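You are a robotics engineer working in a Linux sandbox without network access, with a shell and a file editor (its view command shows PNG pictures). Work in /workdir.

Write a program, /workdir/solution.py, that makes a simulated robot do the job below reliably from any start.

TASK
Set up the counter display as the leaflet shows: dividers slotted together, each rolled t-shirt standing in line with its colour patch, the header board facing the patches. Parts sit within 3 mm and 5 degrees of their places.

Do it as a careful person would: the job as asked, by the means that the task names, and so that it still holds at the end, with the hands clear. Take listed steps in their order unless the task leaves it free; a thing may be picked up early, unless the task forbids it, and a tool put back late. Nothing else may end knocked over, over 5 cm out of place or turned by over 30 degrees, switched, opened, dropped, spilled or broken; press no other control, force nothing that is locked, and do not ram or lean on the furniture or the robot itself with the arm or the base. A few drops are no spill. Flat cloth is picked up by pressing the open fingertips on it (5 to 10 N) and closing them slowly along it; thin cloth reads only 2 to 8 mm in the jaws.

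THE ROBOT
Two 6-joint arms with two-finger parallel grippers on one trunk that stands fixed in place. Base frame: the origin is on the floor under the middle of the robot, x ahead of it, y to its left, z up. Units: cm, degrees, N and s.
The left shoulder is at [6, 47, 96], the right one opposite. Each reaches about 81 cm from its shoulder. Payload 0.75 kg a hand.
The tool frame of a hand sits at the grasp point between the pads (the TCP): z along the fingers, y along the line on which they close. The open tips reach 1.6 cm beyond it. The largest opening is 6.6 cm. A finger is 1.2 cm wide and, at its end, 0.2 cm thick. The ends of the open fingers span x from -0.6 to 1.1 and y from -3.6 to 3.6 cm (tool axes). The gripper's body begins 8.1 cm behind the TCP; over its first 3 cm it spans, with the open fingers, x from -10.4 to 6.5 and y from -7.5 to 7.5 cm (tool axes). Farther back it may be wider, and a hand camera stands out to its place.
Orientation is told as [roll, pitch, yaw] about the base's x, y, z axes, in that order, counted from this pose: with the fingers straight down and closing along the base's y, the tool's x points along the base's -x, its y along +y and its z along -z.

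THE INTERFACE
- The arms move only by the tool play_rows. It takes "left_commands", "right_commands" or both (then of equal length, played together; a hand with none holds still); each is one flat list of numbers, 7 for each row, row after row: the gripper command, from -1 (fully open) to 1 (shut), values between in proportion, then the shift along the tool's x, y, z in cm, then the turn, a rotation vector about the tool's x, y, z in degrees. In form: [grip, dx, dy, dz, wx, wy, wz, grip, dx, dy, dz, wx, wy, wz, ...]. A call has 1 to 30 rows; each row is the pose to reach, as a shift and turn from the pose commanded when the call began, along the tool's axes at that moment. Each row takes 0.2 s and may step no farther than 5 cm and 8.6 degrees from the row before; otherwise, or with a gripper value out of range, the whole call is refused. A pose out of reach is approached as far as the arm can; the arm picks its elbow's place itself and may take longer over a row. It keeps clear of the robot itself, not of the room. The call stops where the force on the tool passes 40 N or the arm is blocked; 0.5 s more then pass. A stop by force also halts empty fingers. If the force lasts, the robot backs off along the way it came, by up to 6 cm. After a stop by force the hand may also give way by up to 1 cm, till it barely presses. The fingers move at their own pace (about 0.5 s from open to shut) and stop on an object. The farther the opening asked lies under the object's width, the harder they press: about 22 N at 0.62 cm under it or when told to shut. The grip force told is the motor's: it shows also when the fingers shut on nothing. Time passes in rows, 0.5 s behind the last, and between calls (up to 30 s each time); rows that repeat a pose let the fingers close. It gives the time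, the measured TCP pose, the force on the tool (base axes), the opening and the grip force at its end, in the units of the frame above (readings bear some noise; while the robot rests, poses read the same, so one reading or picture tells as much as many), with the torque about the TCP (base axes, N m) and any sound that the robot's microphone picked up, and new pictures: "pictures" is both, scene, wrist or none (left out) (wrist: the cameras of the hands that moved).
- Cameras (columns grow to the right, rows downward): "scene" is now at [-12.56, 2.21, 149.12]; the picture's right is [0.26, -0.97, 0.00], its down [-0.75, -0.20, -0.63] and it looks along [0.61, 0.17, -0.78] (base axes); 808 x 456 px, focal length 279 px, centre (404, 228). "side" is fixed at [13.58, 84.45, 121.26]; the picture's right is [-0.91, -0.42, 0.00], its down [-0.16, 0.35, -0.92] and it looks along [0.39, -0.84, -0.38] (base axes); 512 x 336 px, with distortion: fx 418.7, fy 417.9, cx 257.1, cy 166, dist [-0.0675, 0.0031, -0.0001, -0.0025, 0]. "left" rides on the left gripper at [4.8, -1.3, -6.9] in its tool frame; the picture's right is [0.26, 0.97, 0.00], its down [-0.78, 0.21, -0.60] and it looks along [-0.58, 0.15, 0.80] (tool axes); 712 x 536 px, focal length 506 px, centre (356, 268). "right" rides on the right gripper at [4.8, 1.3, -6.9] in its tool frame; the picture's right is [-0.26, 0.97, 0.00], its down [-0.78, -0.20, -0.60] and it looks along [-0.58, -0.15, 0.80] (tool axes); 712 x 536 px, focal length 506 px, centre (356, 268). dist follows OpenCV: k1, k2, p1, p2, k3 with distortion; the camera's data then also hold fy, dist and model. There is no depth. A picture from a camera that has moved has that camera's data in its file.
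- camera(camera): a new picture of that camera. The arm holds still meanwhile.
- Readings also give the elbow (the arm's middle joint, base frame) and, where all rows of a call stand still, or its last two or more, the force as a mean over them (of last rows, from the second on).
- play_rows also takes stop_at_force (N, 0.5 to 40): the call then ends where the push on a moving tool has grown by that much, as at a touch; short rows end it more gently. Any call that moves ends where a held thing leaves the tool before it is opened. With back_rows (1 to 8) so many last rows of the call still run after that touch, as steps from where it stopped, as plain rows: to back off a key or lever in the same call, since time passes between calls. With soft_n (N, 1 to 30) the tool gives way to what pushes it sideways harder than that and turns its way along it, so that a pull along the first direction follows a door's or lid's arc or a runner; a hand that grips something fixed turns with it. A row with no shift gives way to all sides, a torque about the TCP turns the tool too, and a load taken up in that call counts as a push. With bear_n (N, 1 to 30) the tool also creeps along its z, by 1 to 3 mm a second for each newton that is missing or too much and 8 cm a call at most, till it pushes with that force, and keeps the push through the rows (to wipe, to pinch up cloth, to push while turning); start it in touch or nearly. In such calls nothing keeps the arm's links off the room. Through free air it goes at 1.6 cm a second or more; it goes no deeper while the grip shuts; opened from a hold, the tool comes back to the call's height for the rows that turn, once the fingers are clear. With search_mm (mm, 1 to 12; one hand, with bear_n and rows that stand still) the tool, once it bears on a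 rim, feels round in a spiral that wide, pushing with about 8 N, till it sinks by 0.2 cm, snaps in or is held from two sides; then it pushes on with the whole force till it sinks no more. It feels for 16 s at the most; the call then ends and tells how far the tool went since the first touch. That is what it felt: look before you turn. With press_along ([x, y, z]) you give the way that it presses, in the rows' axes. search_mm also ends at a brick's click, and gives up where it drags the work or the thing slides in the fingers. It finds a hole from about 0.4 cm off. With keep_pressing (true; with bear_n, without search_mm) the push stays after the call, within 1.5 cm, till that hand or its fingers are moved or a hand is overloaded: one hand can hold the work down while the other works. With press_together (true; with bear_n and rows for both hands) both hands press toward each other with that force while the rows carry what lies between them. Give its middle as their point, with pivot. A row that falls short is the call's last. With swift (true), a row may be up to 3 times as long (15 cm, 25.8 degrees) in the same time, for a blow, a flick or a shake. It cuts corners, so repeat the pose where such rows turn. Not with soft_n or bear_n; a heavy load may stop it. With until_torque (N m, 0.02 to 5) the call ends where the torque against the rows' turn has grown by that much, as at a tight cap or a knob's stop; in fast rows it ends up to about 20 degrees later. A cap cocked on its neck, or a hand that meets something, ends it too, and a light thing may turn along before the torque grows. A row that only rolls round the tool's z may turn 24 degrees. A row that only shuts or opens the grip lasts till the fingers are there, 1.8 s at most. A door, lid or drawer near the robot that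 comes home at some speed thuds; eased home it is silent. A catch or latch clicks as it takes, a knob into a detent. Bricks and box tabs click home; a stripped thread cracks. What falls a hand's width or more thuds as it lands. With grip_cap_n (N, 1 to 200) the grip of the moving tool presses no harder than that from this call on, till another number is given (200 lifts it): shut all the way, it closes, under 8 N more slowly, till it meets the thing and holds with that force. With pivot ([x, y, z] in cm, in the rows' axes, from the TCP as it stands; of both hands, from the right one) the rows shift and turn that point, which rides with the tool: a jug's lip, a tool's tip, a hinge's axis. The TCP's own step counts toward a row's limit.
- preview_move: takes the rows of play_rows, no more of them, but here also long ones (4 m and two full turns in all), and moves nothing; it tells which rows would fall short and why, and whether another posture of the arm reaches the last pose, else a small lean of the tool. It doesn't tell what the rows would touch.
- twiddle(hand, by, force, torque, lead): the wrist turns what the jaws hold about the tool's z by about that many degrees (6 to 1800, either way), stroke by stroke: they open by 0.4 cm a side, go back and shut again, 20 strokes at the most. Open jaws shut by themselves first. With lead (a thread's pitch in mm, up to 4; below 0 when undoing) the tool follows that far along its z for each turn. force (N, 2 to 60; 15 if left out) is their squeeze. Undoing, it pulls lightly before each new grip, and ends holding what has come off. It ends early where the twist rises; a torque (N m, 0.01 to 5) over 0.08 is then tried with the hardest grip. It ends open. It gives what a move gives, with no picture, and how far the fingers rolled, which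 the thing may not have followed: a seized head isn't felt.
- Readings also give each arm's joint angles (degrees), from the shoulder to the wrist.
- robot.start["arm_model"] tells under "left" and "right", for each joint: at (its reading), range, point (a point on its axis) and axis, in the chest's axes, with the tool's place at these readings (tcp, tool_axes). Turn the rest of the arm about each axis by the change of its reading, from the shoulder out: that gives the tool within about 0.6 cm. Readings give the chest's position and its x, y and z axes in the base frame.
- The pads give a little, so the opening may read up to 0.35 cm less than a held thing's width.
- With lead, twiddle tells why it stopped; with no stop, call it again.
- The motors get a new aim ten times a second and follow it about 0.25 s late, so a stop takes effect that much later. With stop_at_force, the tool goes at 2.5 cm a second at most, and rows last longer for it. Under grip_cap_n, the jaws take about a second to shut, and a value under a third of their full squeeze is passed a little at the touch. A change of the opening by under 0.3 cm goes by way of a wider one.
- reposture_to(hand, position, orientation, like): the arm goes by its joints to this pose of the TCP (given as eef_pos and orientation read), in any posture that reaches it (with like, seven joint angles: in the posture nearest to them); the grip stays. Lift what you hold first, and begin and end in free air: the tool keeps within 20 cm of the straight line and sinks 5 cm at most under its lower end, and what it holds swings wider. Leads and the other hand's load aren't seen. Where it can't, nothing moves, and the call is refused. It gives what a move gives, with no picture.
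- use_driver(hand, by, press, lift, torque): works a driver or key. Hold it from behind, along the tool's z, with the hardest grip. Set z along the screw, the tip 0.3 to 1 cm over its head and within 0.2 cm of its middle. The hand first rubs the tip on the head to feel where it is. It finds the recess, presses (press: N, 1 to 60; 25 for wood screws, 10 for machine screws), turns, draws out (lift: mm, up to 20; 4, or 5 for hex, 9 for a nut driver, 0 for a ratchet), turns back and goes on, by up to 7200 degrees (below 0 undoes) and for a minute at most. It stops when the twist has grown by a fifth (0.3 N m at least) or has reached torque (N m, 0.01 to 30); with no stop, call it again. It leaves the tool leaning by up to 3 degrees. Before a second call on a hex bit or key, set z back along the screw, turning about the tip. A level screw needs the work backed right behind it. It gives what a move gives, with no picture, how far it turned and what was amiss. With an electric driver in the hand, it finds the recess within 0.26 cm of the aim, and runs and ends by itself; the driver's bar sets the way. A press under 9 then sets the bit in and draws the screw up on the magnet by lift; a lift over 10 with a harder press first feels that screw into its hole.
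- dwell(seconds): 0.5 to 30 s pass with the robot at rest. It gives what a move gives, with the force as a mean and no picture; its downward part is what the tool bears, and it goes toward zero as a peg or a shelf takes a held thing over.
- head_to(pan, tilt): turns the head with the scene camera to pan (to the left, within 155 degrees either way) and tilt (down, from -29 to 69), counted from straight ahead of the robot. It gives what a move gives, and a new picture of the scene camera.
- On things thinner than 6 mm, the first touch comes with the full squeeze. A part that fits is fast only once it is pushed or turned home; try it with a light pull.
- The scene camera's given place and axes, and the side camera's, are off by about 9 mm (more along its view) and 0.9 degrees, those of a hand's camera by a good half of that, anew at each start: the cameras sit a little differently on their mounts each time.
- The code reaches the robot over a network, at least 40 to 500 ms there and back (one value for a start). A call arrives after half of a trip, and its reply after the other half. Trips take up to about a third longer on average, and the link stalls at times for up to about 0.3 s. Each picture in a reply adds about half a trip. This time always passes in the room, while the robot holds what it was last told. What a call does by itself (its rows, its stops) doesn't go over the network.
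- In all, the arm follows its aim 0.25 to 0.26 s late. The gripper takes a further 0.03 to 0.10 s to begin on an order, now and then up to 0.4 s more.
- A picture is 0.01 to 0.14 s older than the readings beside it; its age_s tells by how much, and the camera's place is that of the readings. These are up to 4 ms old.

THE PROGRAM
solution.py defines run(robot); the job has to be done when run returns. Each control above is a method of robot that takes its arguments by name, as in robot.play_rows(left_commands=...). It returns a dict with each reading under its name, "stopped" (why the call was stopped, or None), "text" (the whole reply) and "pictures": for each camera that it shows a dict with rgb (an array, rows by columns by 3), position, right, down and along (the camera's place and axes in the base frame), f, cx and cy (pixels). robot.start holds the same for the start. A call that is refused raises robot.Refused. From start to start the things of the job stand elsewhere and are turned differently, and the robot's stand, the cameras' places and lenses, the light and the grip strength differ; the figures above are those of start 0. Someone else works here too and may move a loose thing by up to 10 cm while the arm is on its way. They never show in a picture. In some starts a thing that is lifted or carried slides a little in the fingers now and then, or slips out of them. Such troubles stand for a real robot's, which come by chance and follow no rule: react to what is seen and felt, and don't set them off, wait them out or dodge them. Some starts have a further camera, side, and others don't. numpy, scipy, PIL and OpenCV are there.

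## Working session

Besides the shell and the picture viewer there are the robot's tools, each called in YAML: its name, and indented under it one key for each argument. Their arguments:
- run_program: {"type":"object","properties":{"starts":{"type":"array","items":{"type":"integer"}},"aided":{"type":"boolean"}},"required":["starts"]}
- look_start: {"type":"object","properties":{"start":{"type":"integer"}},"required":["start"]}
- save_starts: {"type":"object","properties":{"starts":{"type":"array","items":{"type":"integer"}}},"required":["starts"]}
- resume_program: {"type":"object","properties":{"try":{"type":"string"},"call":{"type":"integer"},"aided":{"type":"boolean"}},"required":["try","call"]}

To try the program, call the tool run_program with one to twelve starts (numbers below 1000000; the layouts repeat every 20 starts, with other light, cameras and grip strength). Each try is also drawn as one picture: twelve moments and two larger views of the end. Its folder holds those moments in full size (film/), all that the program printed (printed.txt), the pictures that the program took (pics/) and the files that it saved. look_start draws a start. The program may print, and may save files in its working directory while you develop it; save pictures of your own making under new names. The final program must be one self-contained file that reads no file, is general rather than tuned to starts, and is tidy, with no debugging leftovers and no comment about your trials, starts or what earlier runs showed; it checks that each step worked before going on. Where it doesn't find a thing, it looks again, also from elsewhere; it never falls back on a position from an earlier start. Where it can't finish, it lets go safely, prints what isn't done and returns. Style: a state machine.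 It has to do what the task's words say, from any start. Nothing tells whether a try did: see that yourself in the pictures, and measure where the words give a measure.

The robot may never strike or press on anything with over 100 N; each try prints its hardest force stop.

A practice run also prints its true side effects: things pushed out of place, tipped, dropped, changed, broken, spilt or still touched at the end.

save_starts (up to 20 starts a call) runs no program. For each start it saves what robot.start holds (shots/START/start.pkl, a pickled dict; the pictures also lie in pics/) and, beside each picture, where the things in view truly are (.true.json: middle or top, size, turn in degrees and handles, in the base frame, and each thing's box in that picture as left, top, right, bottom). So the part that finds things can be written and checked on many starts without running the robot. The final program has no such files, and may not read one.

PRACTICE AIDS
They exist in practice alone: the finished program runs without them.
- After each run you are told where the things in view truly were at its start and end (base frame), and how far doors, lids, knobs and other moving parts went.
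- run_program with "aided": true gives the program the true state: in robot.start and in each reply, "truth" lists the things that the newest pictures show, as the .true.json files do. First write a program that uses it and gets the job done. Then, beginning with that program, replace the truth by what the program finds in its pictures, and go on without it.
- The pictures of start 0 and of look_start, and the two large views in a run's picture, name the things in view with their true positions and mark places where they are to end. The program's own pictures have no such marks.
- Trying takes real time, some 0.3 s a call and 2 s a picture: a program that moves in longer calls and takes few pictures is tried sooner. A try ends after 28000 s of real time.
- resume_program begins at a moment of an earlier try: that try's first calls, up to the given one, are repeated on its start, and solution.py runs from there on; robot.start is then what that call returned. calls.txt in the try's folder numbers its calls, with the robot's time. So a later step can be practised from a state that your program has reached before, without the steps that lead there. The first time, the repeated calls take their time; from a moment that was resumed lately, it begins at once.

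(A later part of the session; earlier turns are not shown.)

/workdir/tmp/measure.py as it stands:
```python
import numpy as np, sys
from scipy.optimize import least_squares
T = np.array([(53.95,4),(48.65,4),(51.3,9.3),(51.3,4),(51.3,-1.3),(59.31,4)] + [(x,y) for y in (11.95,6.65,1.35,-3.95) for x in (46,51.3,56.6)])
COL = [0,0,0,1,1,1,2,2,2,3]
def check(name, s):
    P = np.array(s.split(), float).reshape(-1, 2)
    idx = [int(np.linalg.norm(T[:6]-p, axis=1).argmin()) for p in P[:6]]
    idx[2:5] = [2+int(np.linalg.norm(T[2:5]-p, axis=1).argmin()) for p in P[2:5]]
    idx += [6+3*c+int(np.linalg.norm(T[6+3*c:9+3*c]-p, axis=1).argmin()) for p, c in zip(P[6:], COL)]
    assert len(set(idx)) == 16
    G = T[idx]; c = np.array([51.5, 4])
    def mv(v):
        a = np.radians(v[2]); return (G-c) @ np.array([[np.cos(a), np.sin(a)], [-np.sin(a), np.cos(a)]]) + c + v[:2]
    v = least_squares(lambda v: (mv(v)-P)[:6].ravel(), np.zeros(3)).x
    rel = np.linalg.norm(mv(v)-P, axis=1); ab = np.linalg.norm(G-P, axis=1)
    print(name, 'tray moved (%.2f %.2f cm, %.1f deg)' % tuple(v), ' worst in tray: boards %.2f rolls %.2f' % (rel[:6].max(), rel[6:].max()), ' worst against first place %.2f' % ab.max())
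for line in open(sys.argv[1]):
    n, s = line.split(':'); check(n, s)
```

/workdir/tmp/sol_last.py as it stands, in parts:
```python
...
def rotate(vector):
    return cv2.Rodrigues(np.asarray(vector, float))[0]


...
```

View /workdir/runs/031_start121/film.png

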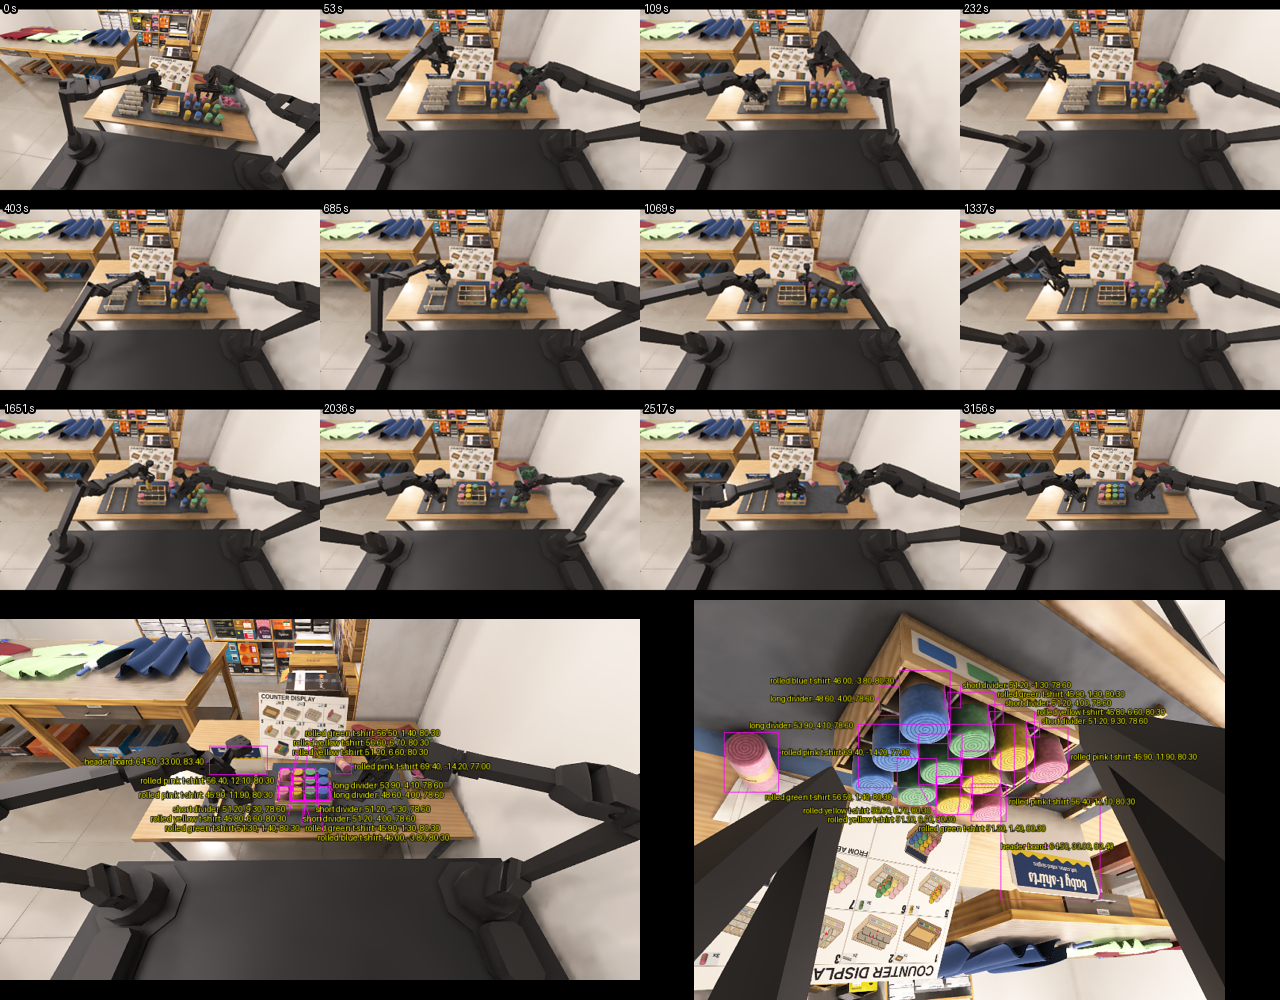

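```bash
cd /workdir && cat > tmp/e31.txt <<'E'
113: 54.0 3.9 48.7 4.1 51.3 -1.3 51.3 9.3 51.3 4.0 59.3 3.9 56.6 11.9 46.1 11.9 51.3 12.0 51.4 6.7 56.5 6.7 46.0 6.6 46.1 1.3 51.3 1.3 56.6 1.3 46.0 -4.1
114: 53.9 4.0 48.6 4.0 51.2 9.3 51.2 4.0 51.2 -1.4 59.3 4.1 56.5 11.9 46.0 12.0 51.3 11.9 51.2 6.8 56.4 6.8 45.9 6.6 51.3 1.4 45.9 1.4 56.5 1.4 46.0 -4.0
115: 53.9 4.0 48.6 4.0 51.2 -1.3 51.2 9.3 51.2 4.0 59.2 4.1 56.5 11.9 45.8 12.1 51.2 11.9 51.2 6.7 56.5 6.8 45.9 6.7 45.9 1.5 51.2 1.4 56.5 1.6 45.9 -3.9
116: 53.9 4.0 48.6 4.0 51.3 9.3 51.3 4.0 51.3 -1.3 59.3 4.0 56.6 11.8 46.0 12.0 51.3 12.0 51.2 6.6 56.6 6.7 45.9 6.8 51.3 1.2 45.8 1.4 56.6 1.3 45.9 -3.8
117: 54.0 3.9 48.7 4.0 51.3 9.3 51.3 4.0 51.3 -1.3 59.3 4.0 56.5 11.9 51.4 12.0 46.1 11.9 51.2 6.6 56.7 6.6 46.1 6.5 51.3 1.3 46.0 1.3 56.5 1.2 46.0 -3.9
118: 53.7 4.1 48.4 4.1 51.1 -1.2 51.1 9.5 51.1 4.2 59.1 4.2 45.6 12.1 51.1 12.2 56.4 12.1 51.0 6.9 56.2 6.9 45.8 6.8 45.6 1.5 51.1 1.6 56.3 1.6 45.8 -3.8
119: 54.0 3.9 48.7 4.0 51.3 9.3 51.3 4.0 51.3 -1.4 59.3 4.1 56.4 11.9 45.8 12.0 51.4 11.9 51.2 6.8 56.6 6.7 45.9 6.7 51.3 1.3 46.0 1.4 56.6 1.4 46.0 -3.9
120: 53.9 4.0 48.6 4.0 51.2 4.0 51.2 9.3 51.2 -1.3 59.2 4.1 56.6 11.9 45.9 12.1 51.3 11.9 51.1 6.7 56.6 6.6 45.9 6.7 45.8 1.3 51.2 1.3 56.5 1.3 45.9 -3.8
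122: 54.0 3.9 48.7 3.9 51.3 9.3 51.3 4.0 51.3 -1.4 59.3 4.0 56.7 11.8 46.1 12.0 51.4 11.9 51.3 6.7 56.6 6.8 46.0 6.8 46.1 1.4 51.2 1.3 56.7 1.3 46.0 -3.9
123: 54.0 3.9 48.7 3.9 51.3 -1.4 51.3 9.3 51.3 4.0 59.3 4.1 56.7 12.0 46.1 11.9 51.4 12.0 51.4 6.8 56.6 6.6 46.0 6.7 51.4 1.3 46.0 1.4 56.5 1.5 45.9 -3.8
124: 53.9 4.0 48.7 4.0 51.3 9.3 51.3 4.0 51.3 -1.3 59.3 4.0 56.6 12.1 46.0 11.9 51.3 12.1 51.3 6.7 56.6 6.6 45.9 6.7 51.3 1.4 46.0 1.5 56.6 1.4 45.9 -3.8
E
python tmp/measure.py tmp/e31.txt
python - <<'E'
import cv2,numpy as np
ims=[]
for s in (113,114,115,116,117,118,119,120,122,123,124):
    im=cv2.imread(f'/workdir/runs/031_start{s}/film.png')[600:1000,690:1230]
    im=cv2.resize(im,(486,360)); cv2.putText(im,str(s),(5,25),0,0.9,(255,255,255),2); ims.append(im)
ims.append(np.zeros_like(ims[0]))
cv2.imwrite('/workdir/tmp/ends31.png',np.vstack([np.hstack(ims[i:i+4]) for i in (0,4,8)]))
E
awk '{print substr($0,1,110)}' runs/031_start121/calls.txt | sed -n '1,3p'; ls runs/031_start121/pics | grep png | wc -l; grep -n "" runs/031_start121/calls.txt | awk 'NR>=150 && NR<=260' | cut -c1-130
```

```text
113 tray moved (0.02 -0.01 cm, -0.6 deg)  worst in tray: boards 0.09 rolls 0.21  worst against first place 0.15
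114 tray moved (-0.07 -0.01 cm, 0.4 deg)  worst in tray: boards 0.11 rolls 0.17  worst against first place 0.25
115 tray moved (-0.08 0.01 cm, 0.3 deg)  worst in tray: boards 0.05 rolls 0.21  worst against first place 0.27
116 tray moved (-0.02 -0.00 cm, 0.0 deg)  worst in tray: boards 0.03 rolls 0.19  worst against first place 0.21
117 tray moved (0.02 -0.02 cm, -0.1 deg)  worst in tray: boards 0.09 rolls 0.17  worst against first place 0.18
118 tray moved (-0.22 0.15 cm, 0.2 deg)  worst in tray: boards 0.06 rolls 0.19  worst against first place 0.47
119 tray moved (0.02 -0.02 cm, 0.3 deg)  worst in tray: boards 0.10 rolls 0.20  worst against first place 0.21
120 tray moved (-0.08 0.01 cm, 0.3 deg)  worst in tray: boards 0.05 rolls 0.18  worst against first place 0.21
122 tray moved (0.02 -0.05 cm, 0.2 deg)  worst in tray: boards 0.06 rolls 0.22  worst against first place 0.18
123 tray moved (0.02 -0.04 cm, 0.5 deg)  worst in tray: boards 0.09 rolls 0.30  worst against first place 0.18
124 tray moved (-0.00 -0.00 cm, 0.0 deg)  worst in tray: boards 0.05 rolls 0.18  worst against first place 0.18
1 1.3 s head_to
2 7.9 s reposture_to
3 12.4 s play_rows
342
150:150 745.5 s play_rows
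151:151 748.5 s play_rows
152:152 751.2 s play_rows
153:153 752.4 s play_rows
154:154 775.0 s play_rows
155:155 780.3 s play_rows
156:156 784.8 s play_rows
157:157 787.0 s play_rows
158:158 789.3 s play_rows
159:159 790.9 s play_rows
160:160 793.6 s play_rows
161:161 798.3 s play_rows
162:162 804.2 s play_rows
163:163 809.9 s play_rows
164:164 814.3 s play_rows
165:165 815.3 s play_rows
166:166 819.1 s play_rows
167:167 821.9 s play_rows
168:168 824.1 s play_rows
169:169 826.4 s play_rows
170:170 828.7 s play_rows
171:171 830.9 s play_rows
172:172 837.4 s play_rows
173:173 838.4 s play_rows
174:174 843.0 s play_rows
175:175 844.0 s play_rows
176:176 848.2 s play_rows
177:177 849.3 s play_rows
178:178 853.7 s play_rows
179:179 854.8 s play_rows
180:180 857.0 s play_rows
181:181 860.0 s play_rows
182:182 862.7 s play_rows
183:183 863.9 s play_rows
184:184 869.5 s play_rows
185:185 875.7 s play_rows
186:186 877.3 s play_rows
187:187 881.8 s play_rows
188:188 884.0 s play_rows
189:189 889.6 s play_rows
190:190 895.1 s play_rows
191:191 901.1 s play_rows
192:192 906.5 s play_rows
193:193 911.1 s play_rows
194:194 916.8 s play_rows
195:195 923.5 s play_rows
196:196 928.8 s play_rows
197:197 944.4 s play_rows
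198:198 948.3 s play_rows
199:199 949.9 s play_rows
200:200 952.5 s play_rows
201:201 957.8 s play_rows
202:202 958.8 s play_rows
203:203 961.9 s play_rows
204:204 966.8 s play_rows
205:205 969.5 s play_rows
206:206 970.5 s play_rows
207:207 972.8 s play_rows
208:208 976.1 s play_rows
209:209 978.7 s play_rows
210:210 980.0 s play_rows
211:211 994.8 s play_rows
212:212 998.8 s play_rows
213:213 1000.4 s play_rows
214:214 1003.1 s play_rows
215:215 1009.5 s play_rows
216:216 1010.5 s play_rows
217:217 1013.5 s play_rows
218:218 1017.8 s play_rows
219:219 1020.3 s play_rows
220:220 1021.3 s play_rows
221:221 1023.6 s play_rows
222:222 1026.7 s play_rows
223:223 1029.3 s play_rows
224:224 1030.4 s play_rows
225:225 1065.0 s play_rows
226:226 1068.9 s play_rows
227:227 1071.2 s play_rows
228:228 1073.5 s play_rows
229:229 1075.8 s play_rows
230:230 1078.0 s play_rows
231:231 1079.4 s play_rows
232:232 1083.1 s play_rows
233:233 1089.5 s play_rows
234:234 1091.8 s play_rows
235:235 1097.3 s play_rows
236:236 1102.9 s play_rows
237:237 1109.0 s play_rows
238:238 1116.6 s play_rows
239:239 1123.0 s play_rows
240:240 1128.7 s play_rows
241:241 1135.2 s play_rows
242:242 1140.9 s play_rows
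243:243 1143.8 s play_rows
244:244 1150.4 s play_rows
245:245 1155.6 s play_rows
246:246 1160.8 s play_rows
247:247 1165.3 s play_rows
248:248 1170.8 s play_rows
249:249 1177.1 s play_rows
250:250 1184.4 s play_rows
251:251 1191.0 s play_rows
252:252 1197.7 s play_rows
253:253 1204.5 s play_rows
254:254 1210.0 s play_rows
255:255 1212.8 s play_rows
256:256 1219.0 s play_rows
257:257 1224.4 s play_rows
258:258 1229.8 s play_rows
259:259 1266.0 s play_rows
260:260 1269.7 s play_rows
```

View /workdir/tmp/ends31.png

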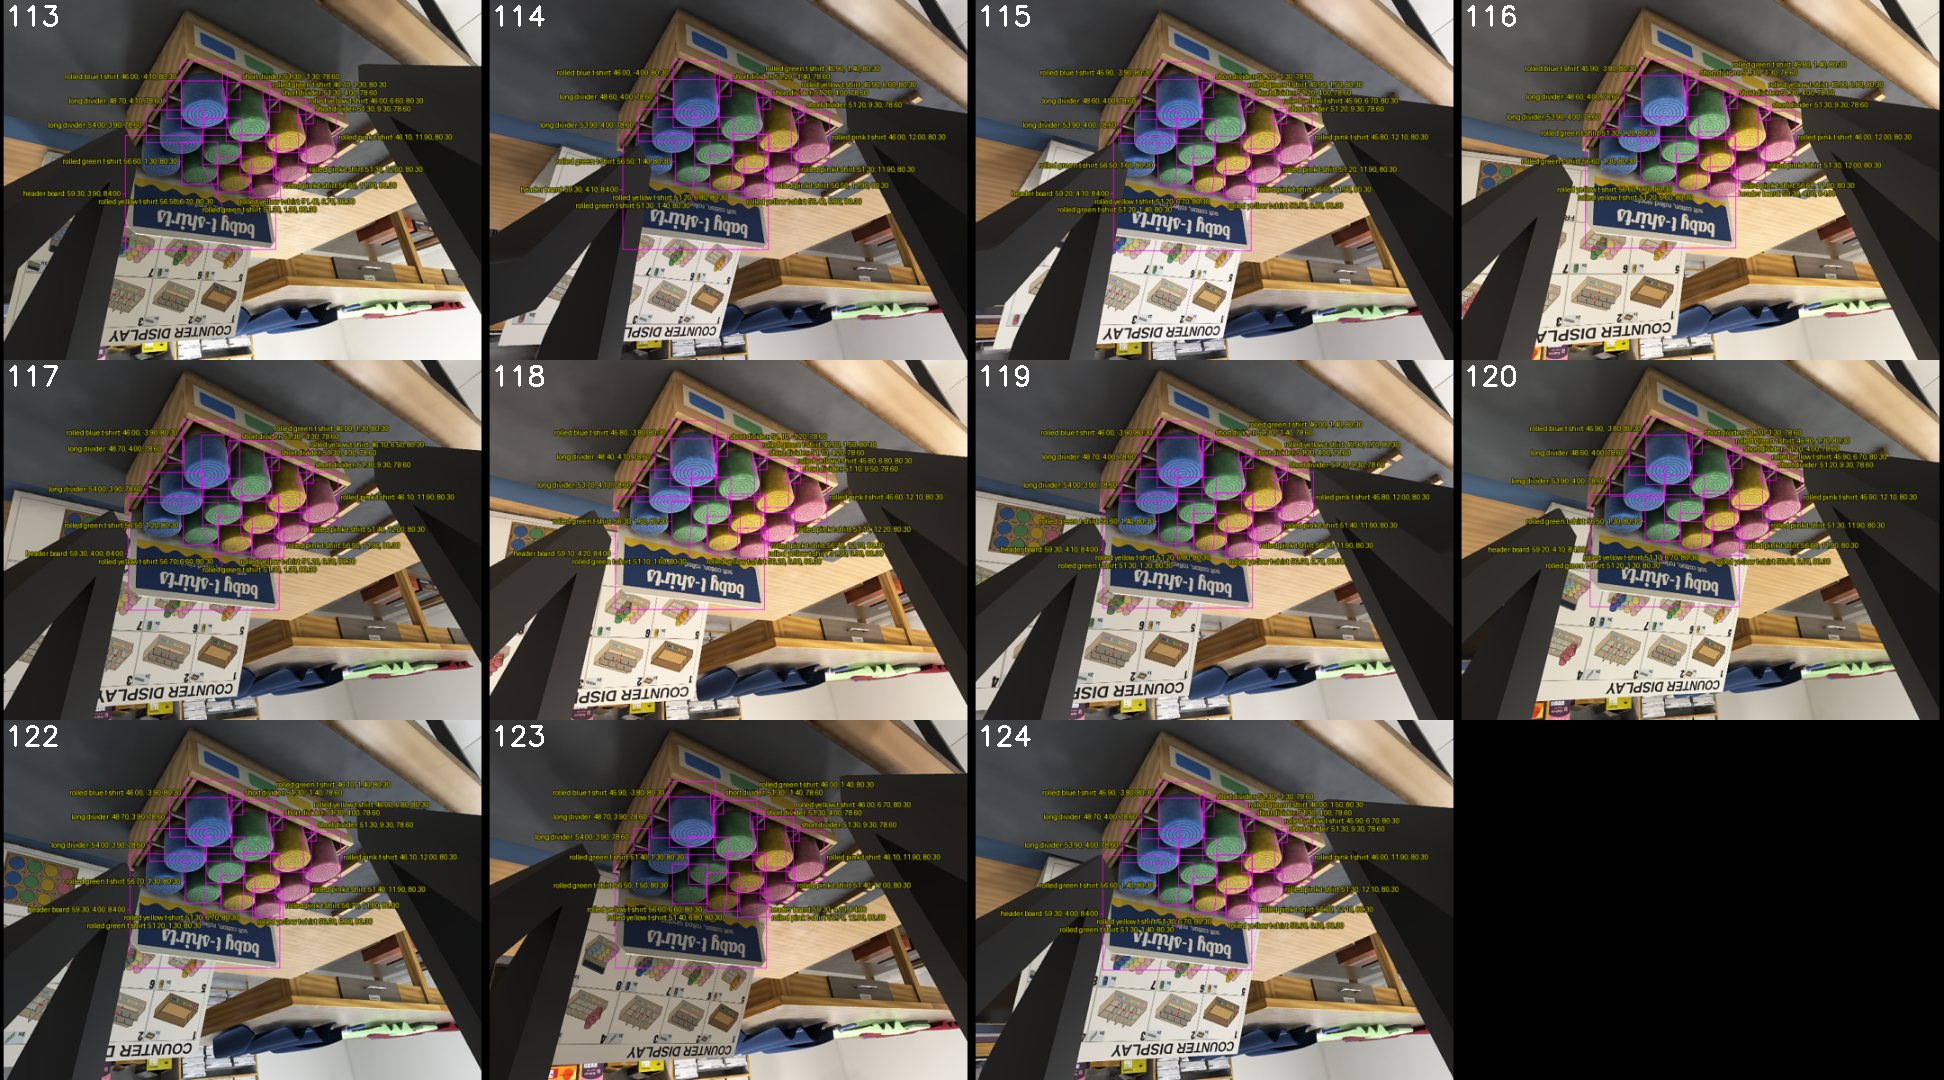

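```bash
cd /workdir && sed 's/(mv(v)-P)\[:6\].ravel()/np.r_[(mv(v)-P)[:6,0], (mv(v)-P)[2:5,1]]/' tmp/measure.py > tmp/measure2.py && python tmp/measure2.py tmp/e31.txt; ls runs/031_start121/pics | grep png | sort -n | awk 'NR>=55 && NR<=135' | tr '\n' ' '; cat $(ls runs/031_start121/pics/*.json | sort -t/ -k4 -n | sed -n 80p) | head -c 500
python - <<'E'
import cv2,numpy as np,glob,os
fs=sorted(glob.glob('/workdir/runs/031_start121/pics/*_right.png'),key=lambda f:int(os.path.basename(f).split('_')[0]))
fs=[f for f in fs if 66<=int(os.path.basename(f).split('_')[0])<=135]
print(len(fs)); fs=fs[:36]; ims=[]
for f in fs:
    im=cv2.resize(cv2.rotate(cv2.imread(f),cv2.ROTATE_180),(320,241)); cv2.putText(im,os.path.basename(f)[:3],(5,22),0,0.7,(0,255,255),2); ims.append(im)
while len(ims)%6: ims.append(np.zeros_like(ims[0]))
cv2.imwrite('/workdir/tmp/f121.png',np.vstack([np.hstack(ims[i:i+6]) for i in range(0,len(ims),6)]))
E
```

```text
113 tray moved (0.01 -0.00 cm, -0.0 deg)  worst in tray: boards 0.11 rolls 0.15  worst against first place 0.15
114 tray moved (-0.07 -0.03 cm, 0.0 deg)  worst in tray: boards 0.15 rolls 0.23  worst against first place 0.25
115 tray moved (-0.08 -0.00 cm, 0.0 deg)  worst in tray: boards 0.10 rolls 0.25  worst against first place 0.27
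116 tray moved (-0.02 -0.00 cm, 0.0 deg)  worst in tray: boards 0.03 rolls 0.19  worst against first place 0.21
117 tray moved (0.01 -0.00 cm, -0.0 deg)  worst in tray: boards 0.11 rolls 0.19  worst against first place 0.18
118 tray moved (-0.22 0.17 cm, 0.0 deg)  worst in tray: boards 0.07 rolls 0.20  worst against first place 0.47
119 tray moved (0.01 -0.03 cm, 0.0 deg)  worst in tray: boards 0.14 rolls 0.23  worst against first place 0.21
120 tray moved (-0.08 -0.00 cm, 0.0 deg)  worst in tray: boards 0.10 rolls 0.15  worst against first place 0.21
122 tray moved (0.01 -0.03 cm, 0.0 deg)  worst in tray: boards 0.08 rolls 0.18  worst against first place 0.18
123 tray moved (0.01 -0.03 cm, 0.0 deg)  worst in tray: boards 0.14 rolls 0.22  worst against first place 0.18
124 tray moved (-0.00 -0.00 cm, -0.0 deg)  worst in tray: boards 0.05 rolls 0.18  worst against first place 0.18
123_right.png 125_right.png 128_right.png 131_left.png 132_right.png 135_left.png 136_left.png 139_left.png 141_right.png 142_right.png 144_right.png 146_left.png 153_right.png 154_left.png 159_right.png 161_right.png 163_right.png 165_right.png 168_left.png 169_right.png 172_left.png 178_right.png 179_left.png 183_right.png 185_right.png 187_right.png 189_right.png 192_left.png 193_right.png 196_left.png 206_right.png 207_left.png 215_right.png 217_right.png 219_right.png 221_right.png 224_left.png 226_right.png 231_left.png 232_left.png 234_left.png 236_right.png 238_right.png 239_right.png 241_right.png 246_left.png 247_right.png 251_left.png 254_right.png 255_left.png 256_right.png 261_left.png 262_right.png 266_left.png 269_right.png 270_left.png 271_right.png 281_left.png 282_left.png 284_left.png 285_left.png 286_left.png 287_left.png 289_left.png 290_left.png 292_left.png 293_left.png 295_right.png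 296_right.png 297_right.png 298_right.png 299_right.png 301_right.png 302_right.png 303_right.png 305_right.png 306_right.png 308_right.png 318_left.png 319_left.png 321_left.png {"position": [24.52, -16.79, 106.62], "right": [-0.5992, 0.7957, 0.0885], "down": [0.3829, 0.1876, 0.9046], "along": [0.7032, 0.5759, -0.417], "f": 505.5, "cx": 356.0, "cy": 268.0, "age_s": 0.016}20
```

View /workdir/tmp/f121.png

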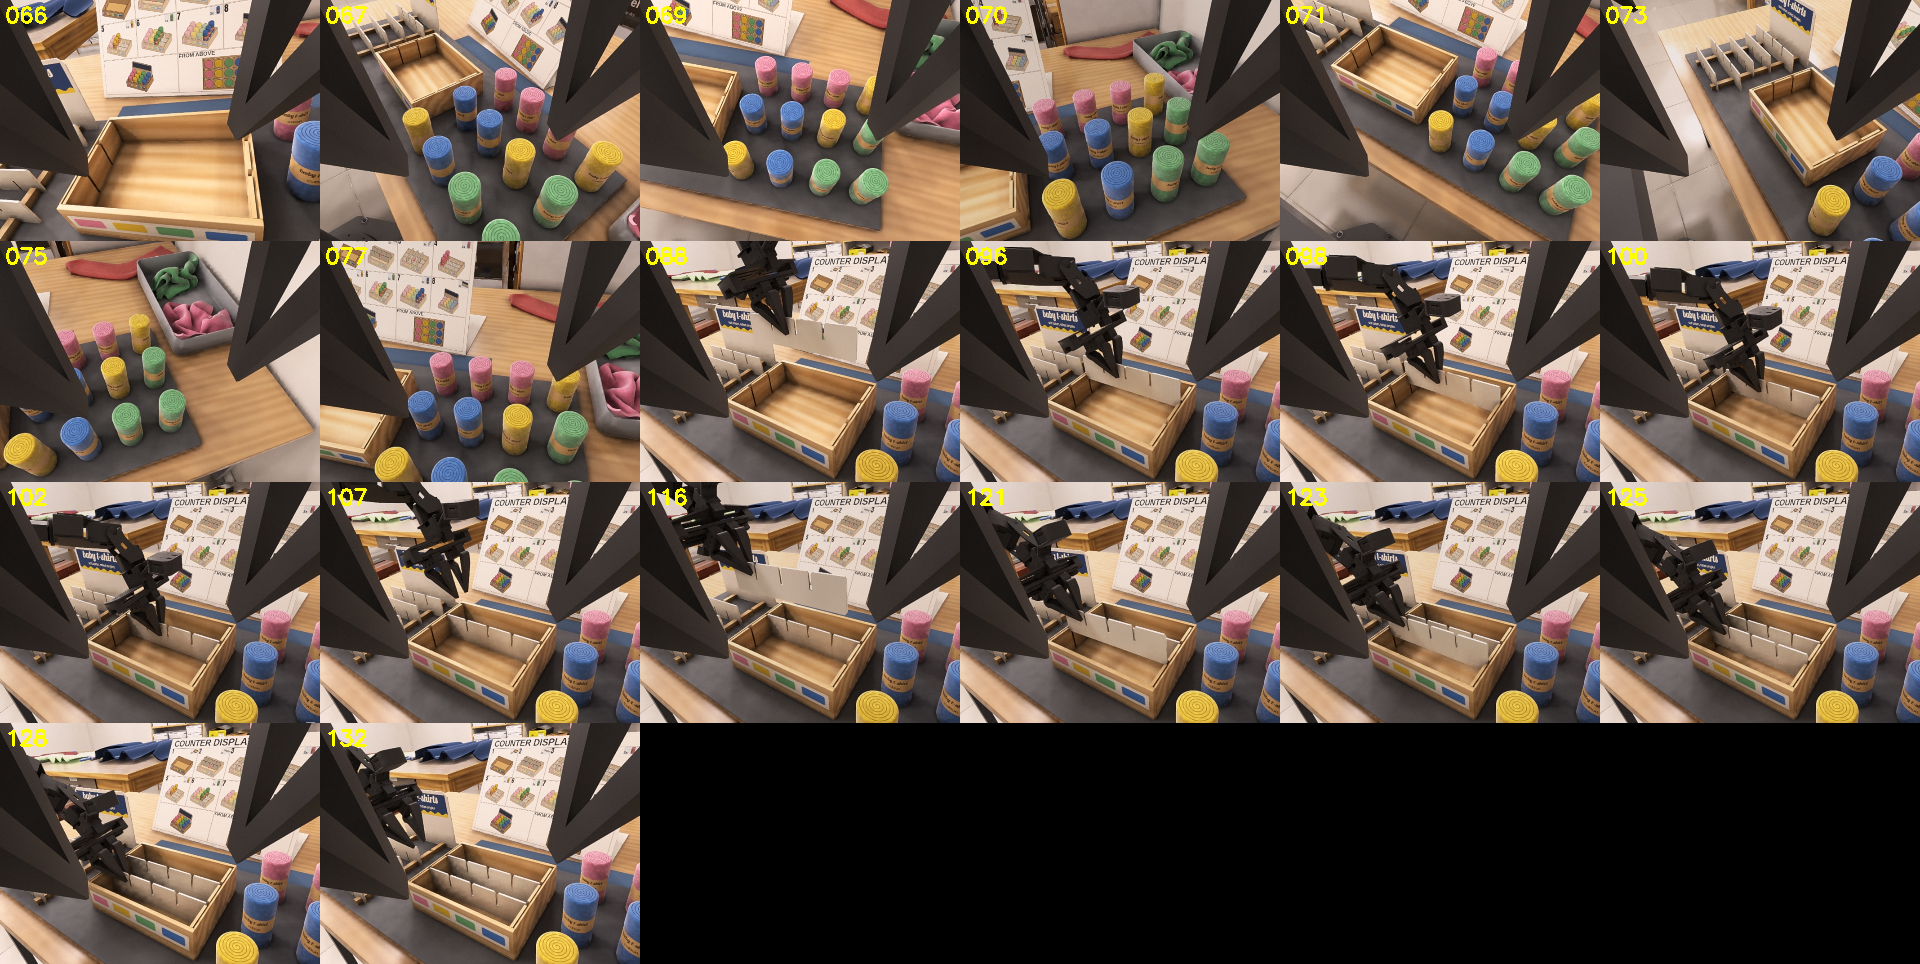

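```bash
cd /workdir && python - <<'E'
import cv2,numpy as np,glob,os
n=lambda f:int(os.path.basename(f).split('_')[0])
fs=sorted(glob.glob('/workdir/runs/031_start121/pics/*.png'),key=n)
fs=[f for f in fs if 224<=n(f)<=330 and ('right' in f or n(f)<272)][:42]; ims=[]
for f in fs:
    im=cv2.resize(cv2.rotate(cv2.imread(f),cv2.ROTATE_180),(280,211)); cv2.putText(im,os.path.basename(f)[:5],(5,22),0,0.7,(0,255,255),2); ims.append(im)
while len(ims)%7: ims.append(np.zeros_like(ims[0]))
cv2.imwrite('/workdir/tmp/f121.png',np.vstack([np.hstack(ims[i:i+7]) for i in range(0,len(ims),7)]))
E
```

```text
(no output)
```

View /workdir/tmp/f121.png

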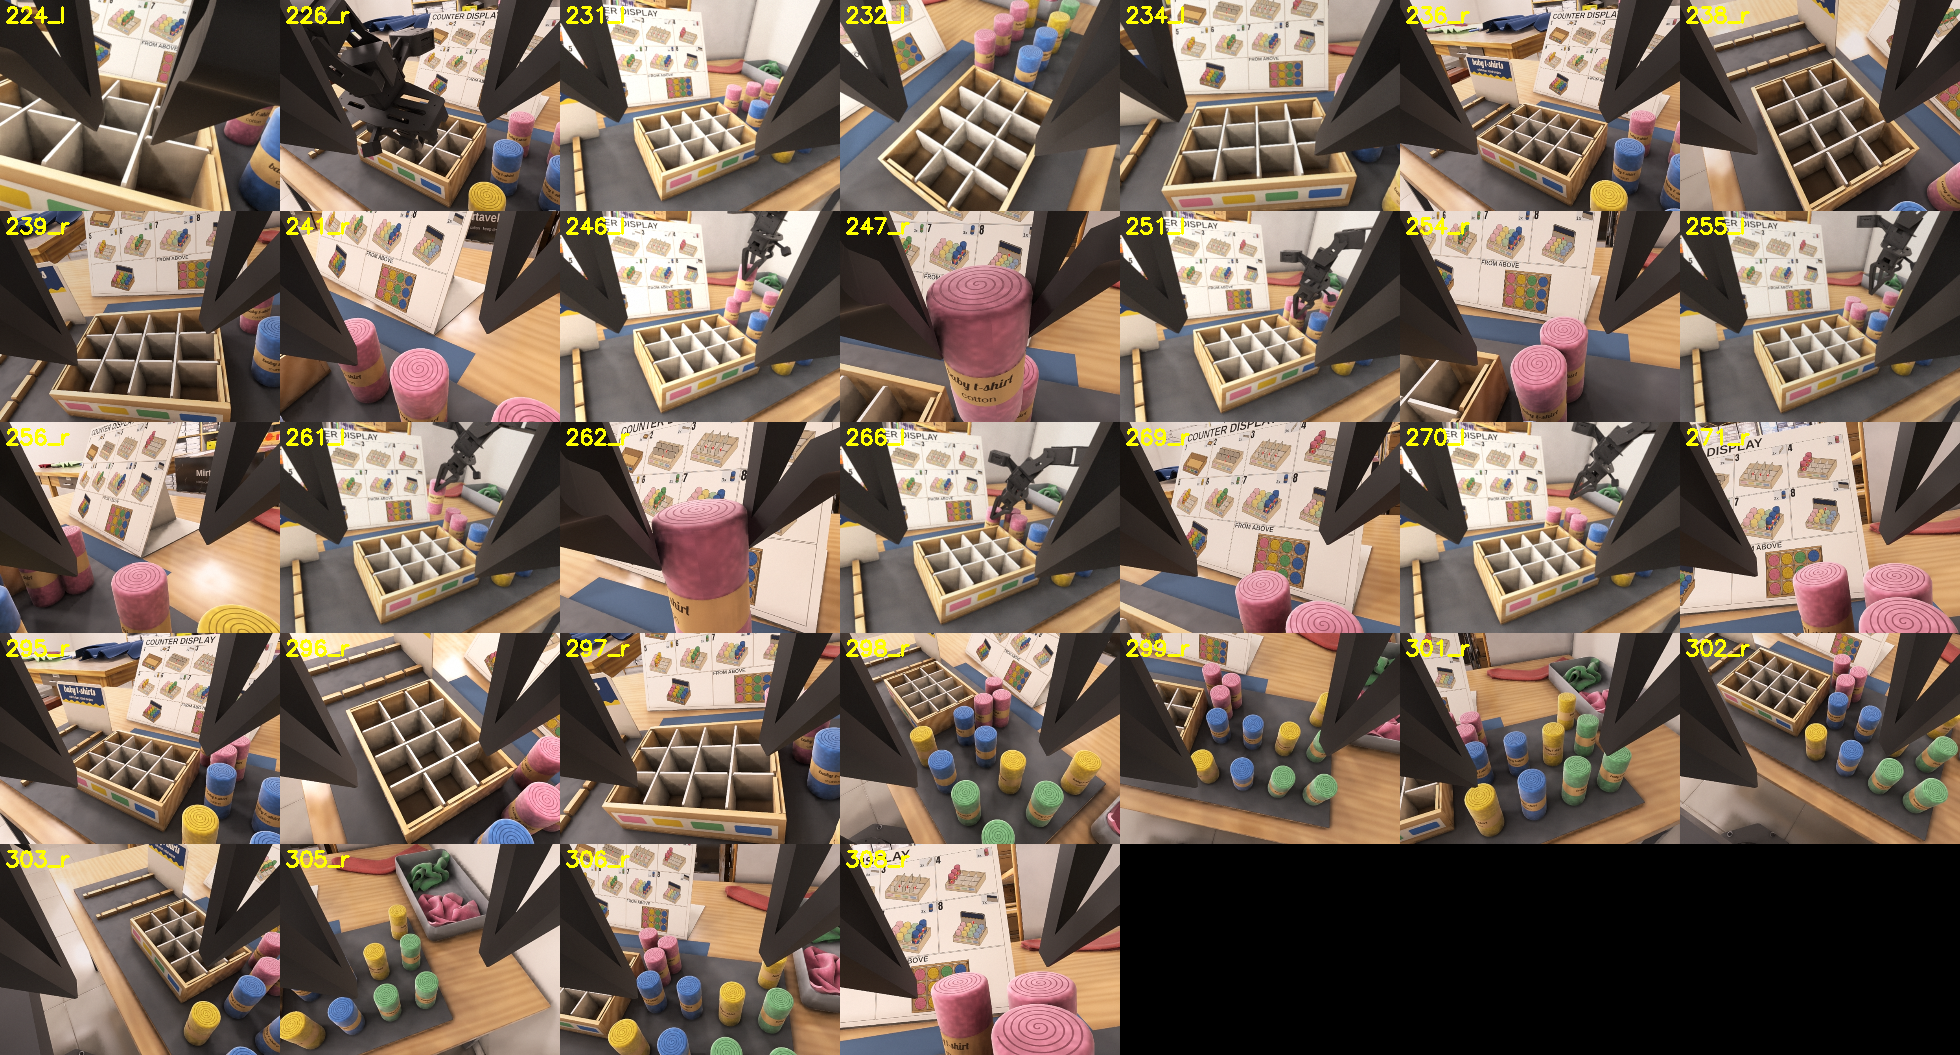

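```bash
cd /workdir && python - <<'E'
import cv2,numpy as np,glob,os
n=lambda f:int(os.path.basename(f).split('_')[0])
fs=sorted(glob.glob('/workdir/runs/031_start121/pics/*.png'),key=n)
fs=[f for f in fs if 308<=n(f)<=375][:30]; ims=[]
for f in fs:
    im=cv2.resize(cv2.rotate(cv2.imread(f),cv2.ROTATE_180),(320,241)); cv2.putText(im,os.path.basename(f)[:5],(5,22),0,0.7,(0,255,255),2); ims.append(im)
while len(ims)%6: ims.append(np.zeros_like(ims[0]))
cv2.imwrite('/workdir/tmp/f121.png',np.vstack([np.hstack(ims[i:i+6]) for i in range(0,len(ims),6)]))
E
```

```text
(no output)
```

View /workdir/tmp/f121.png

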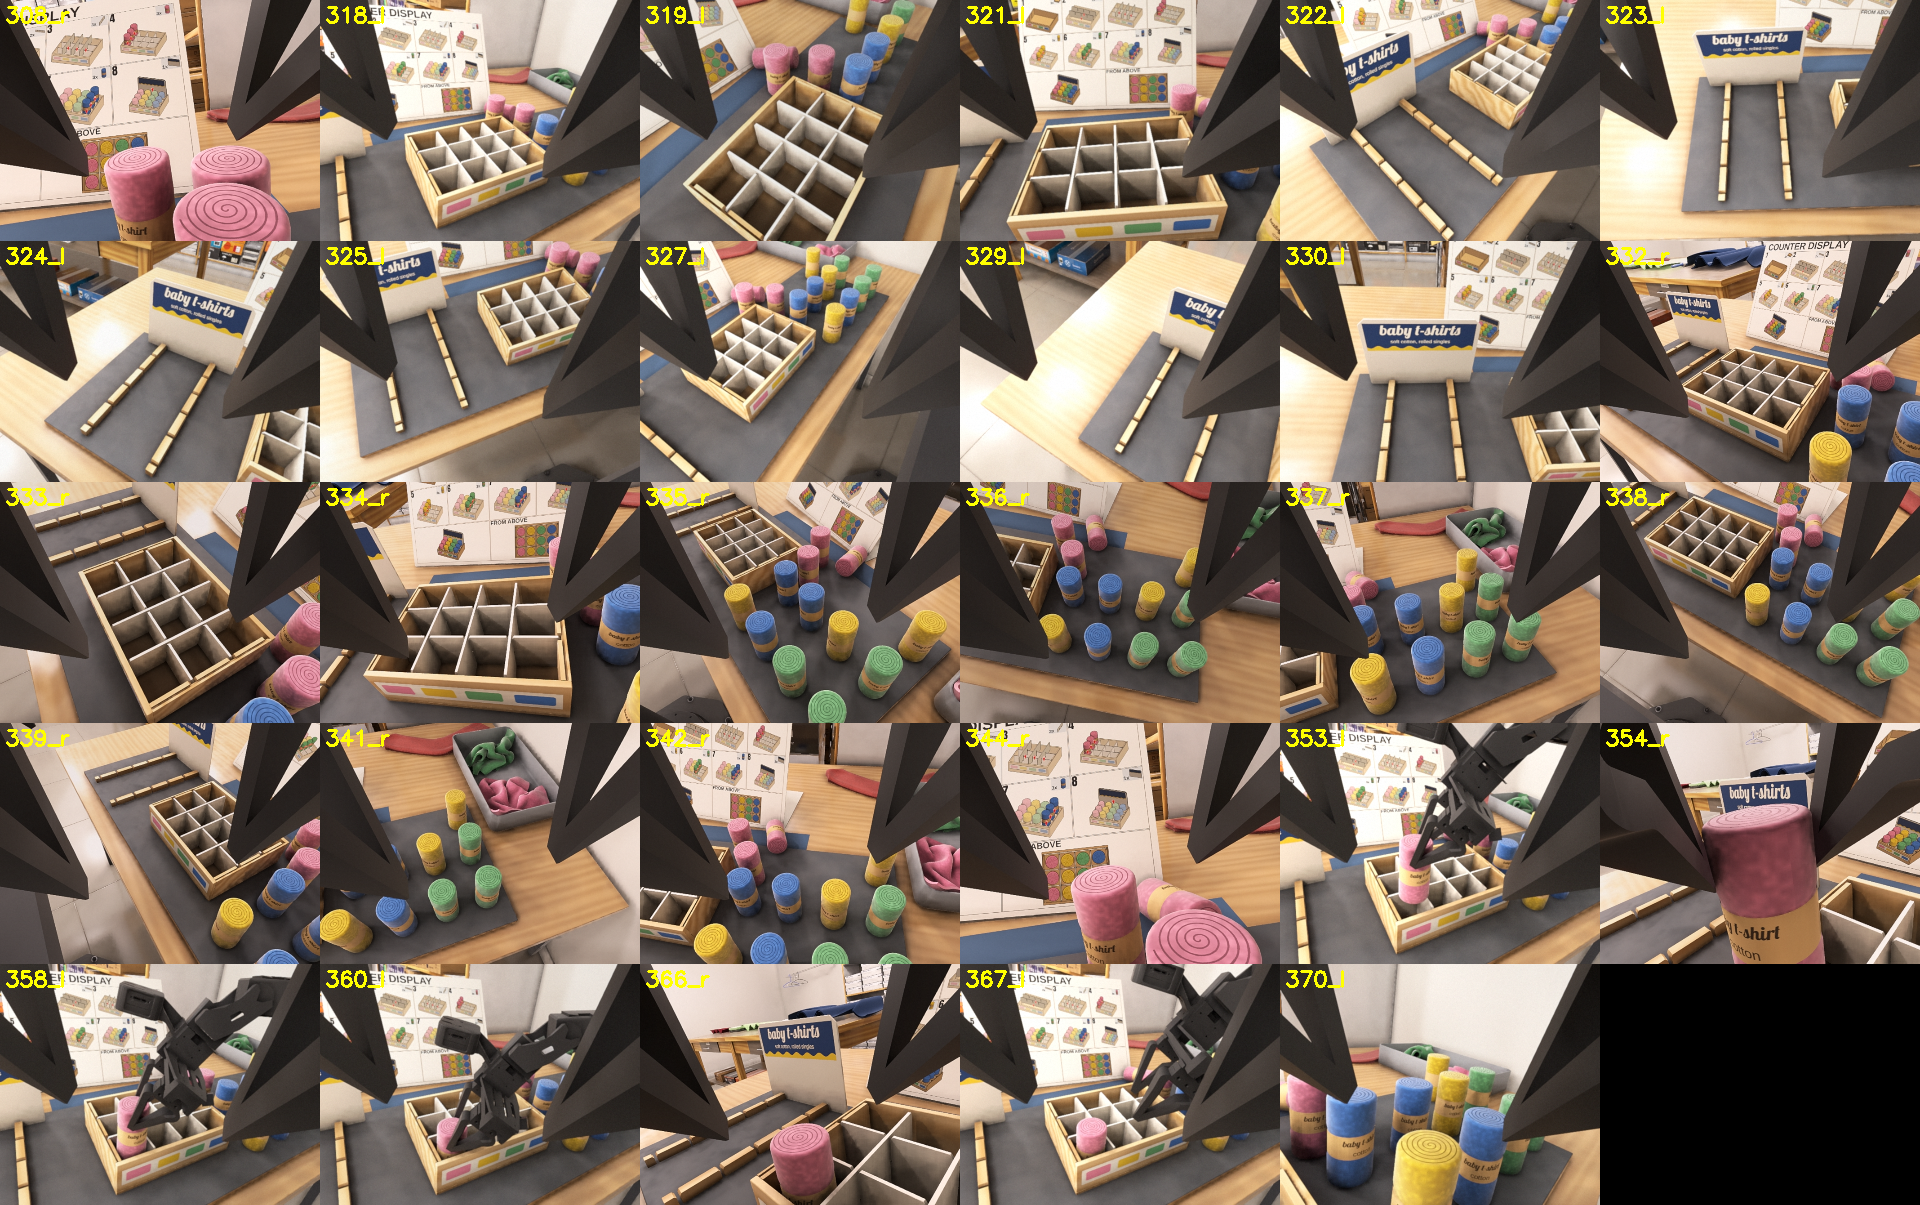

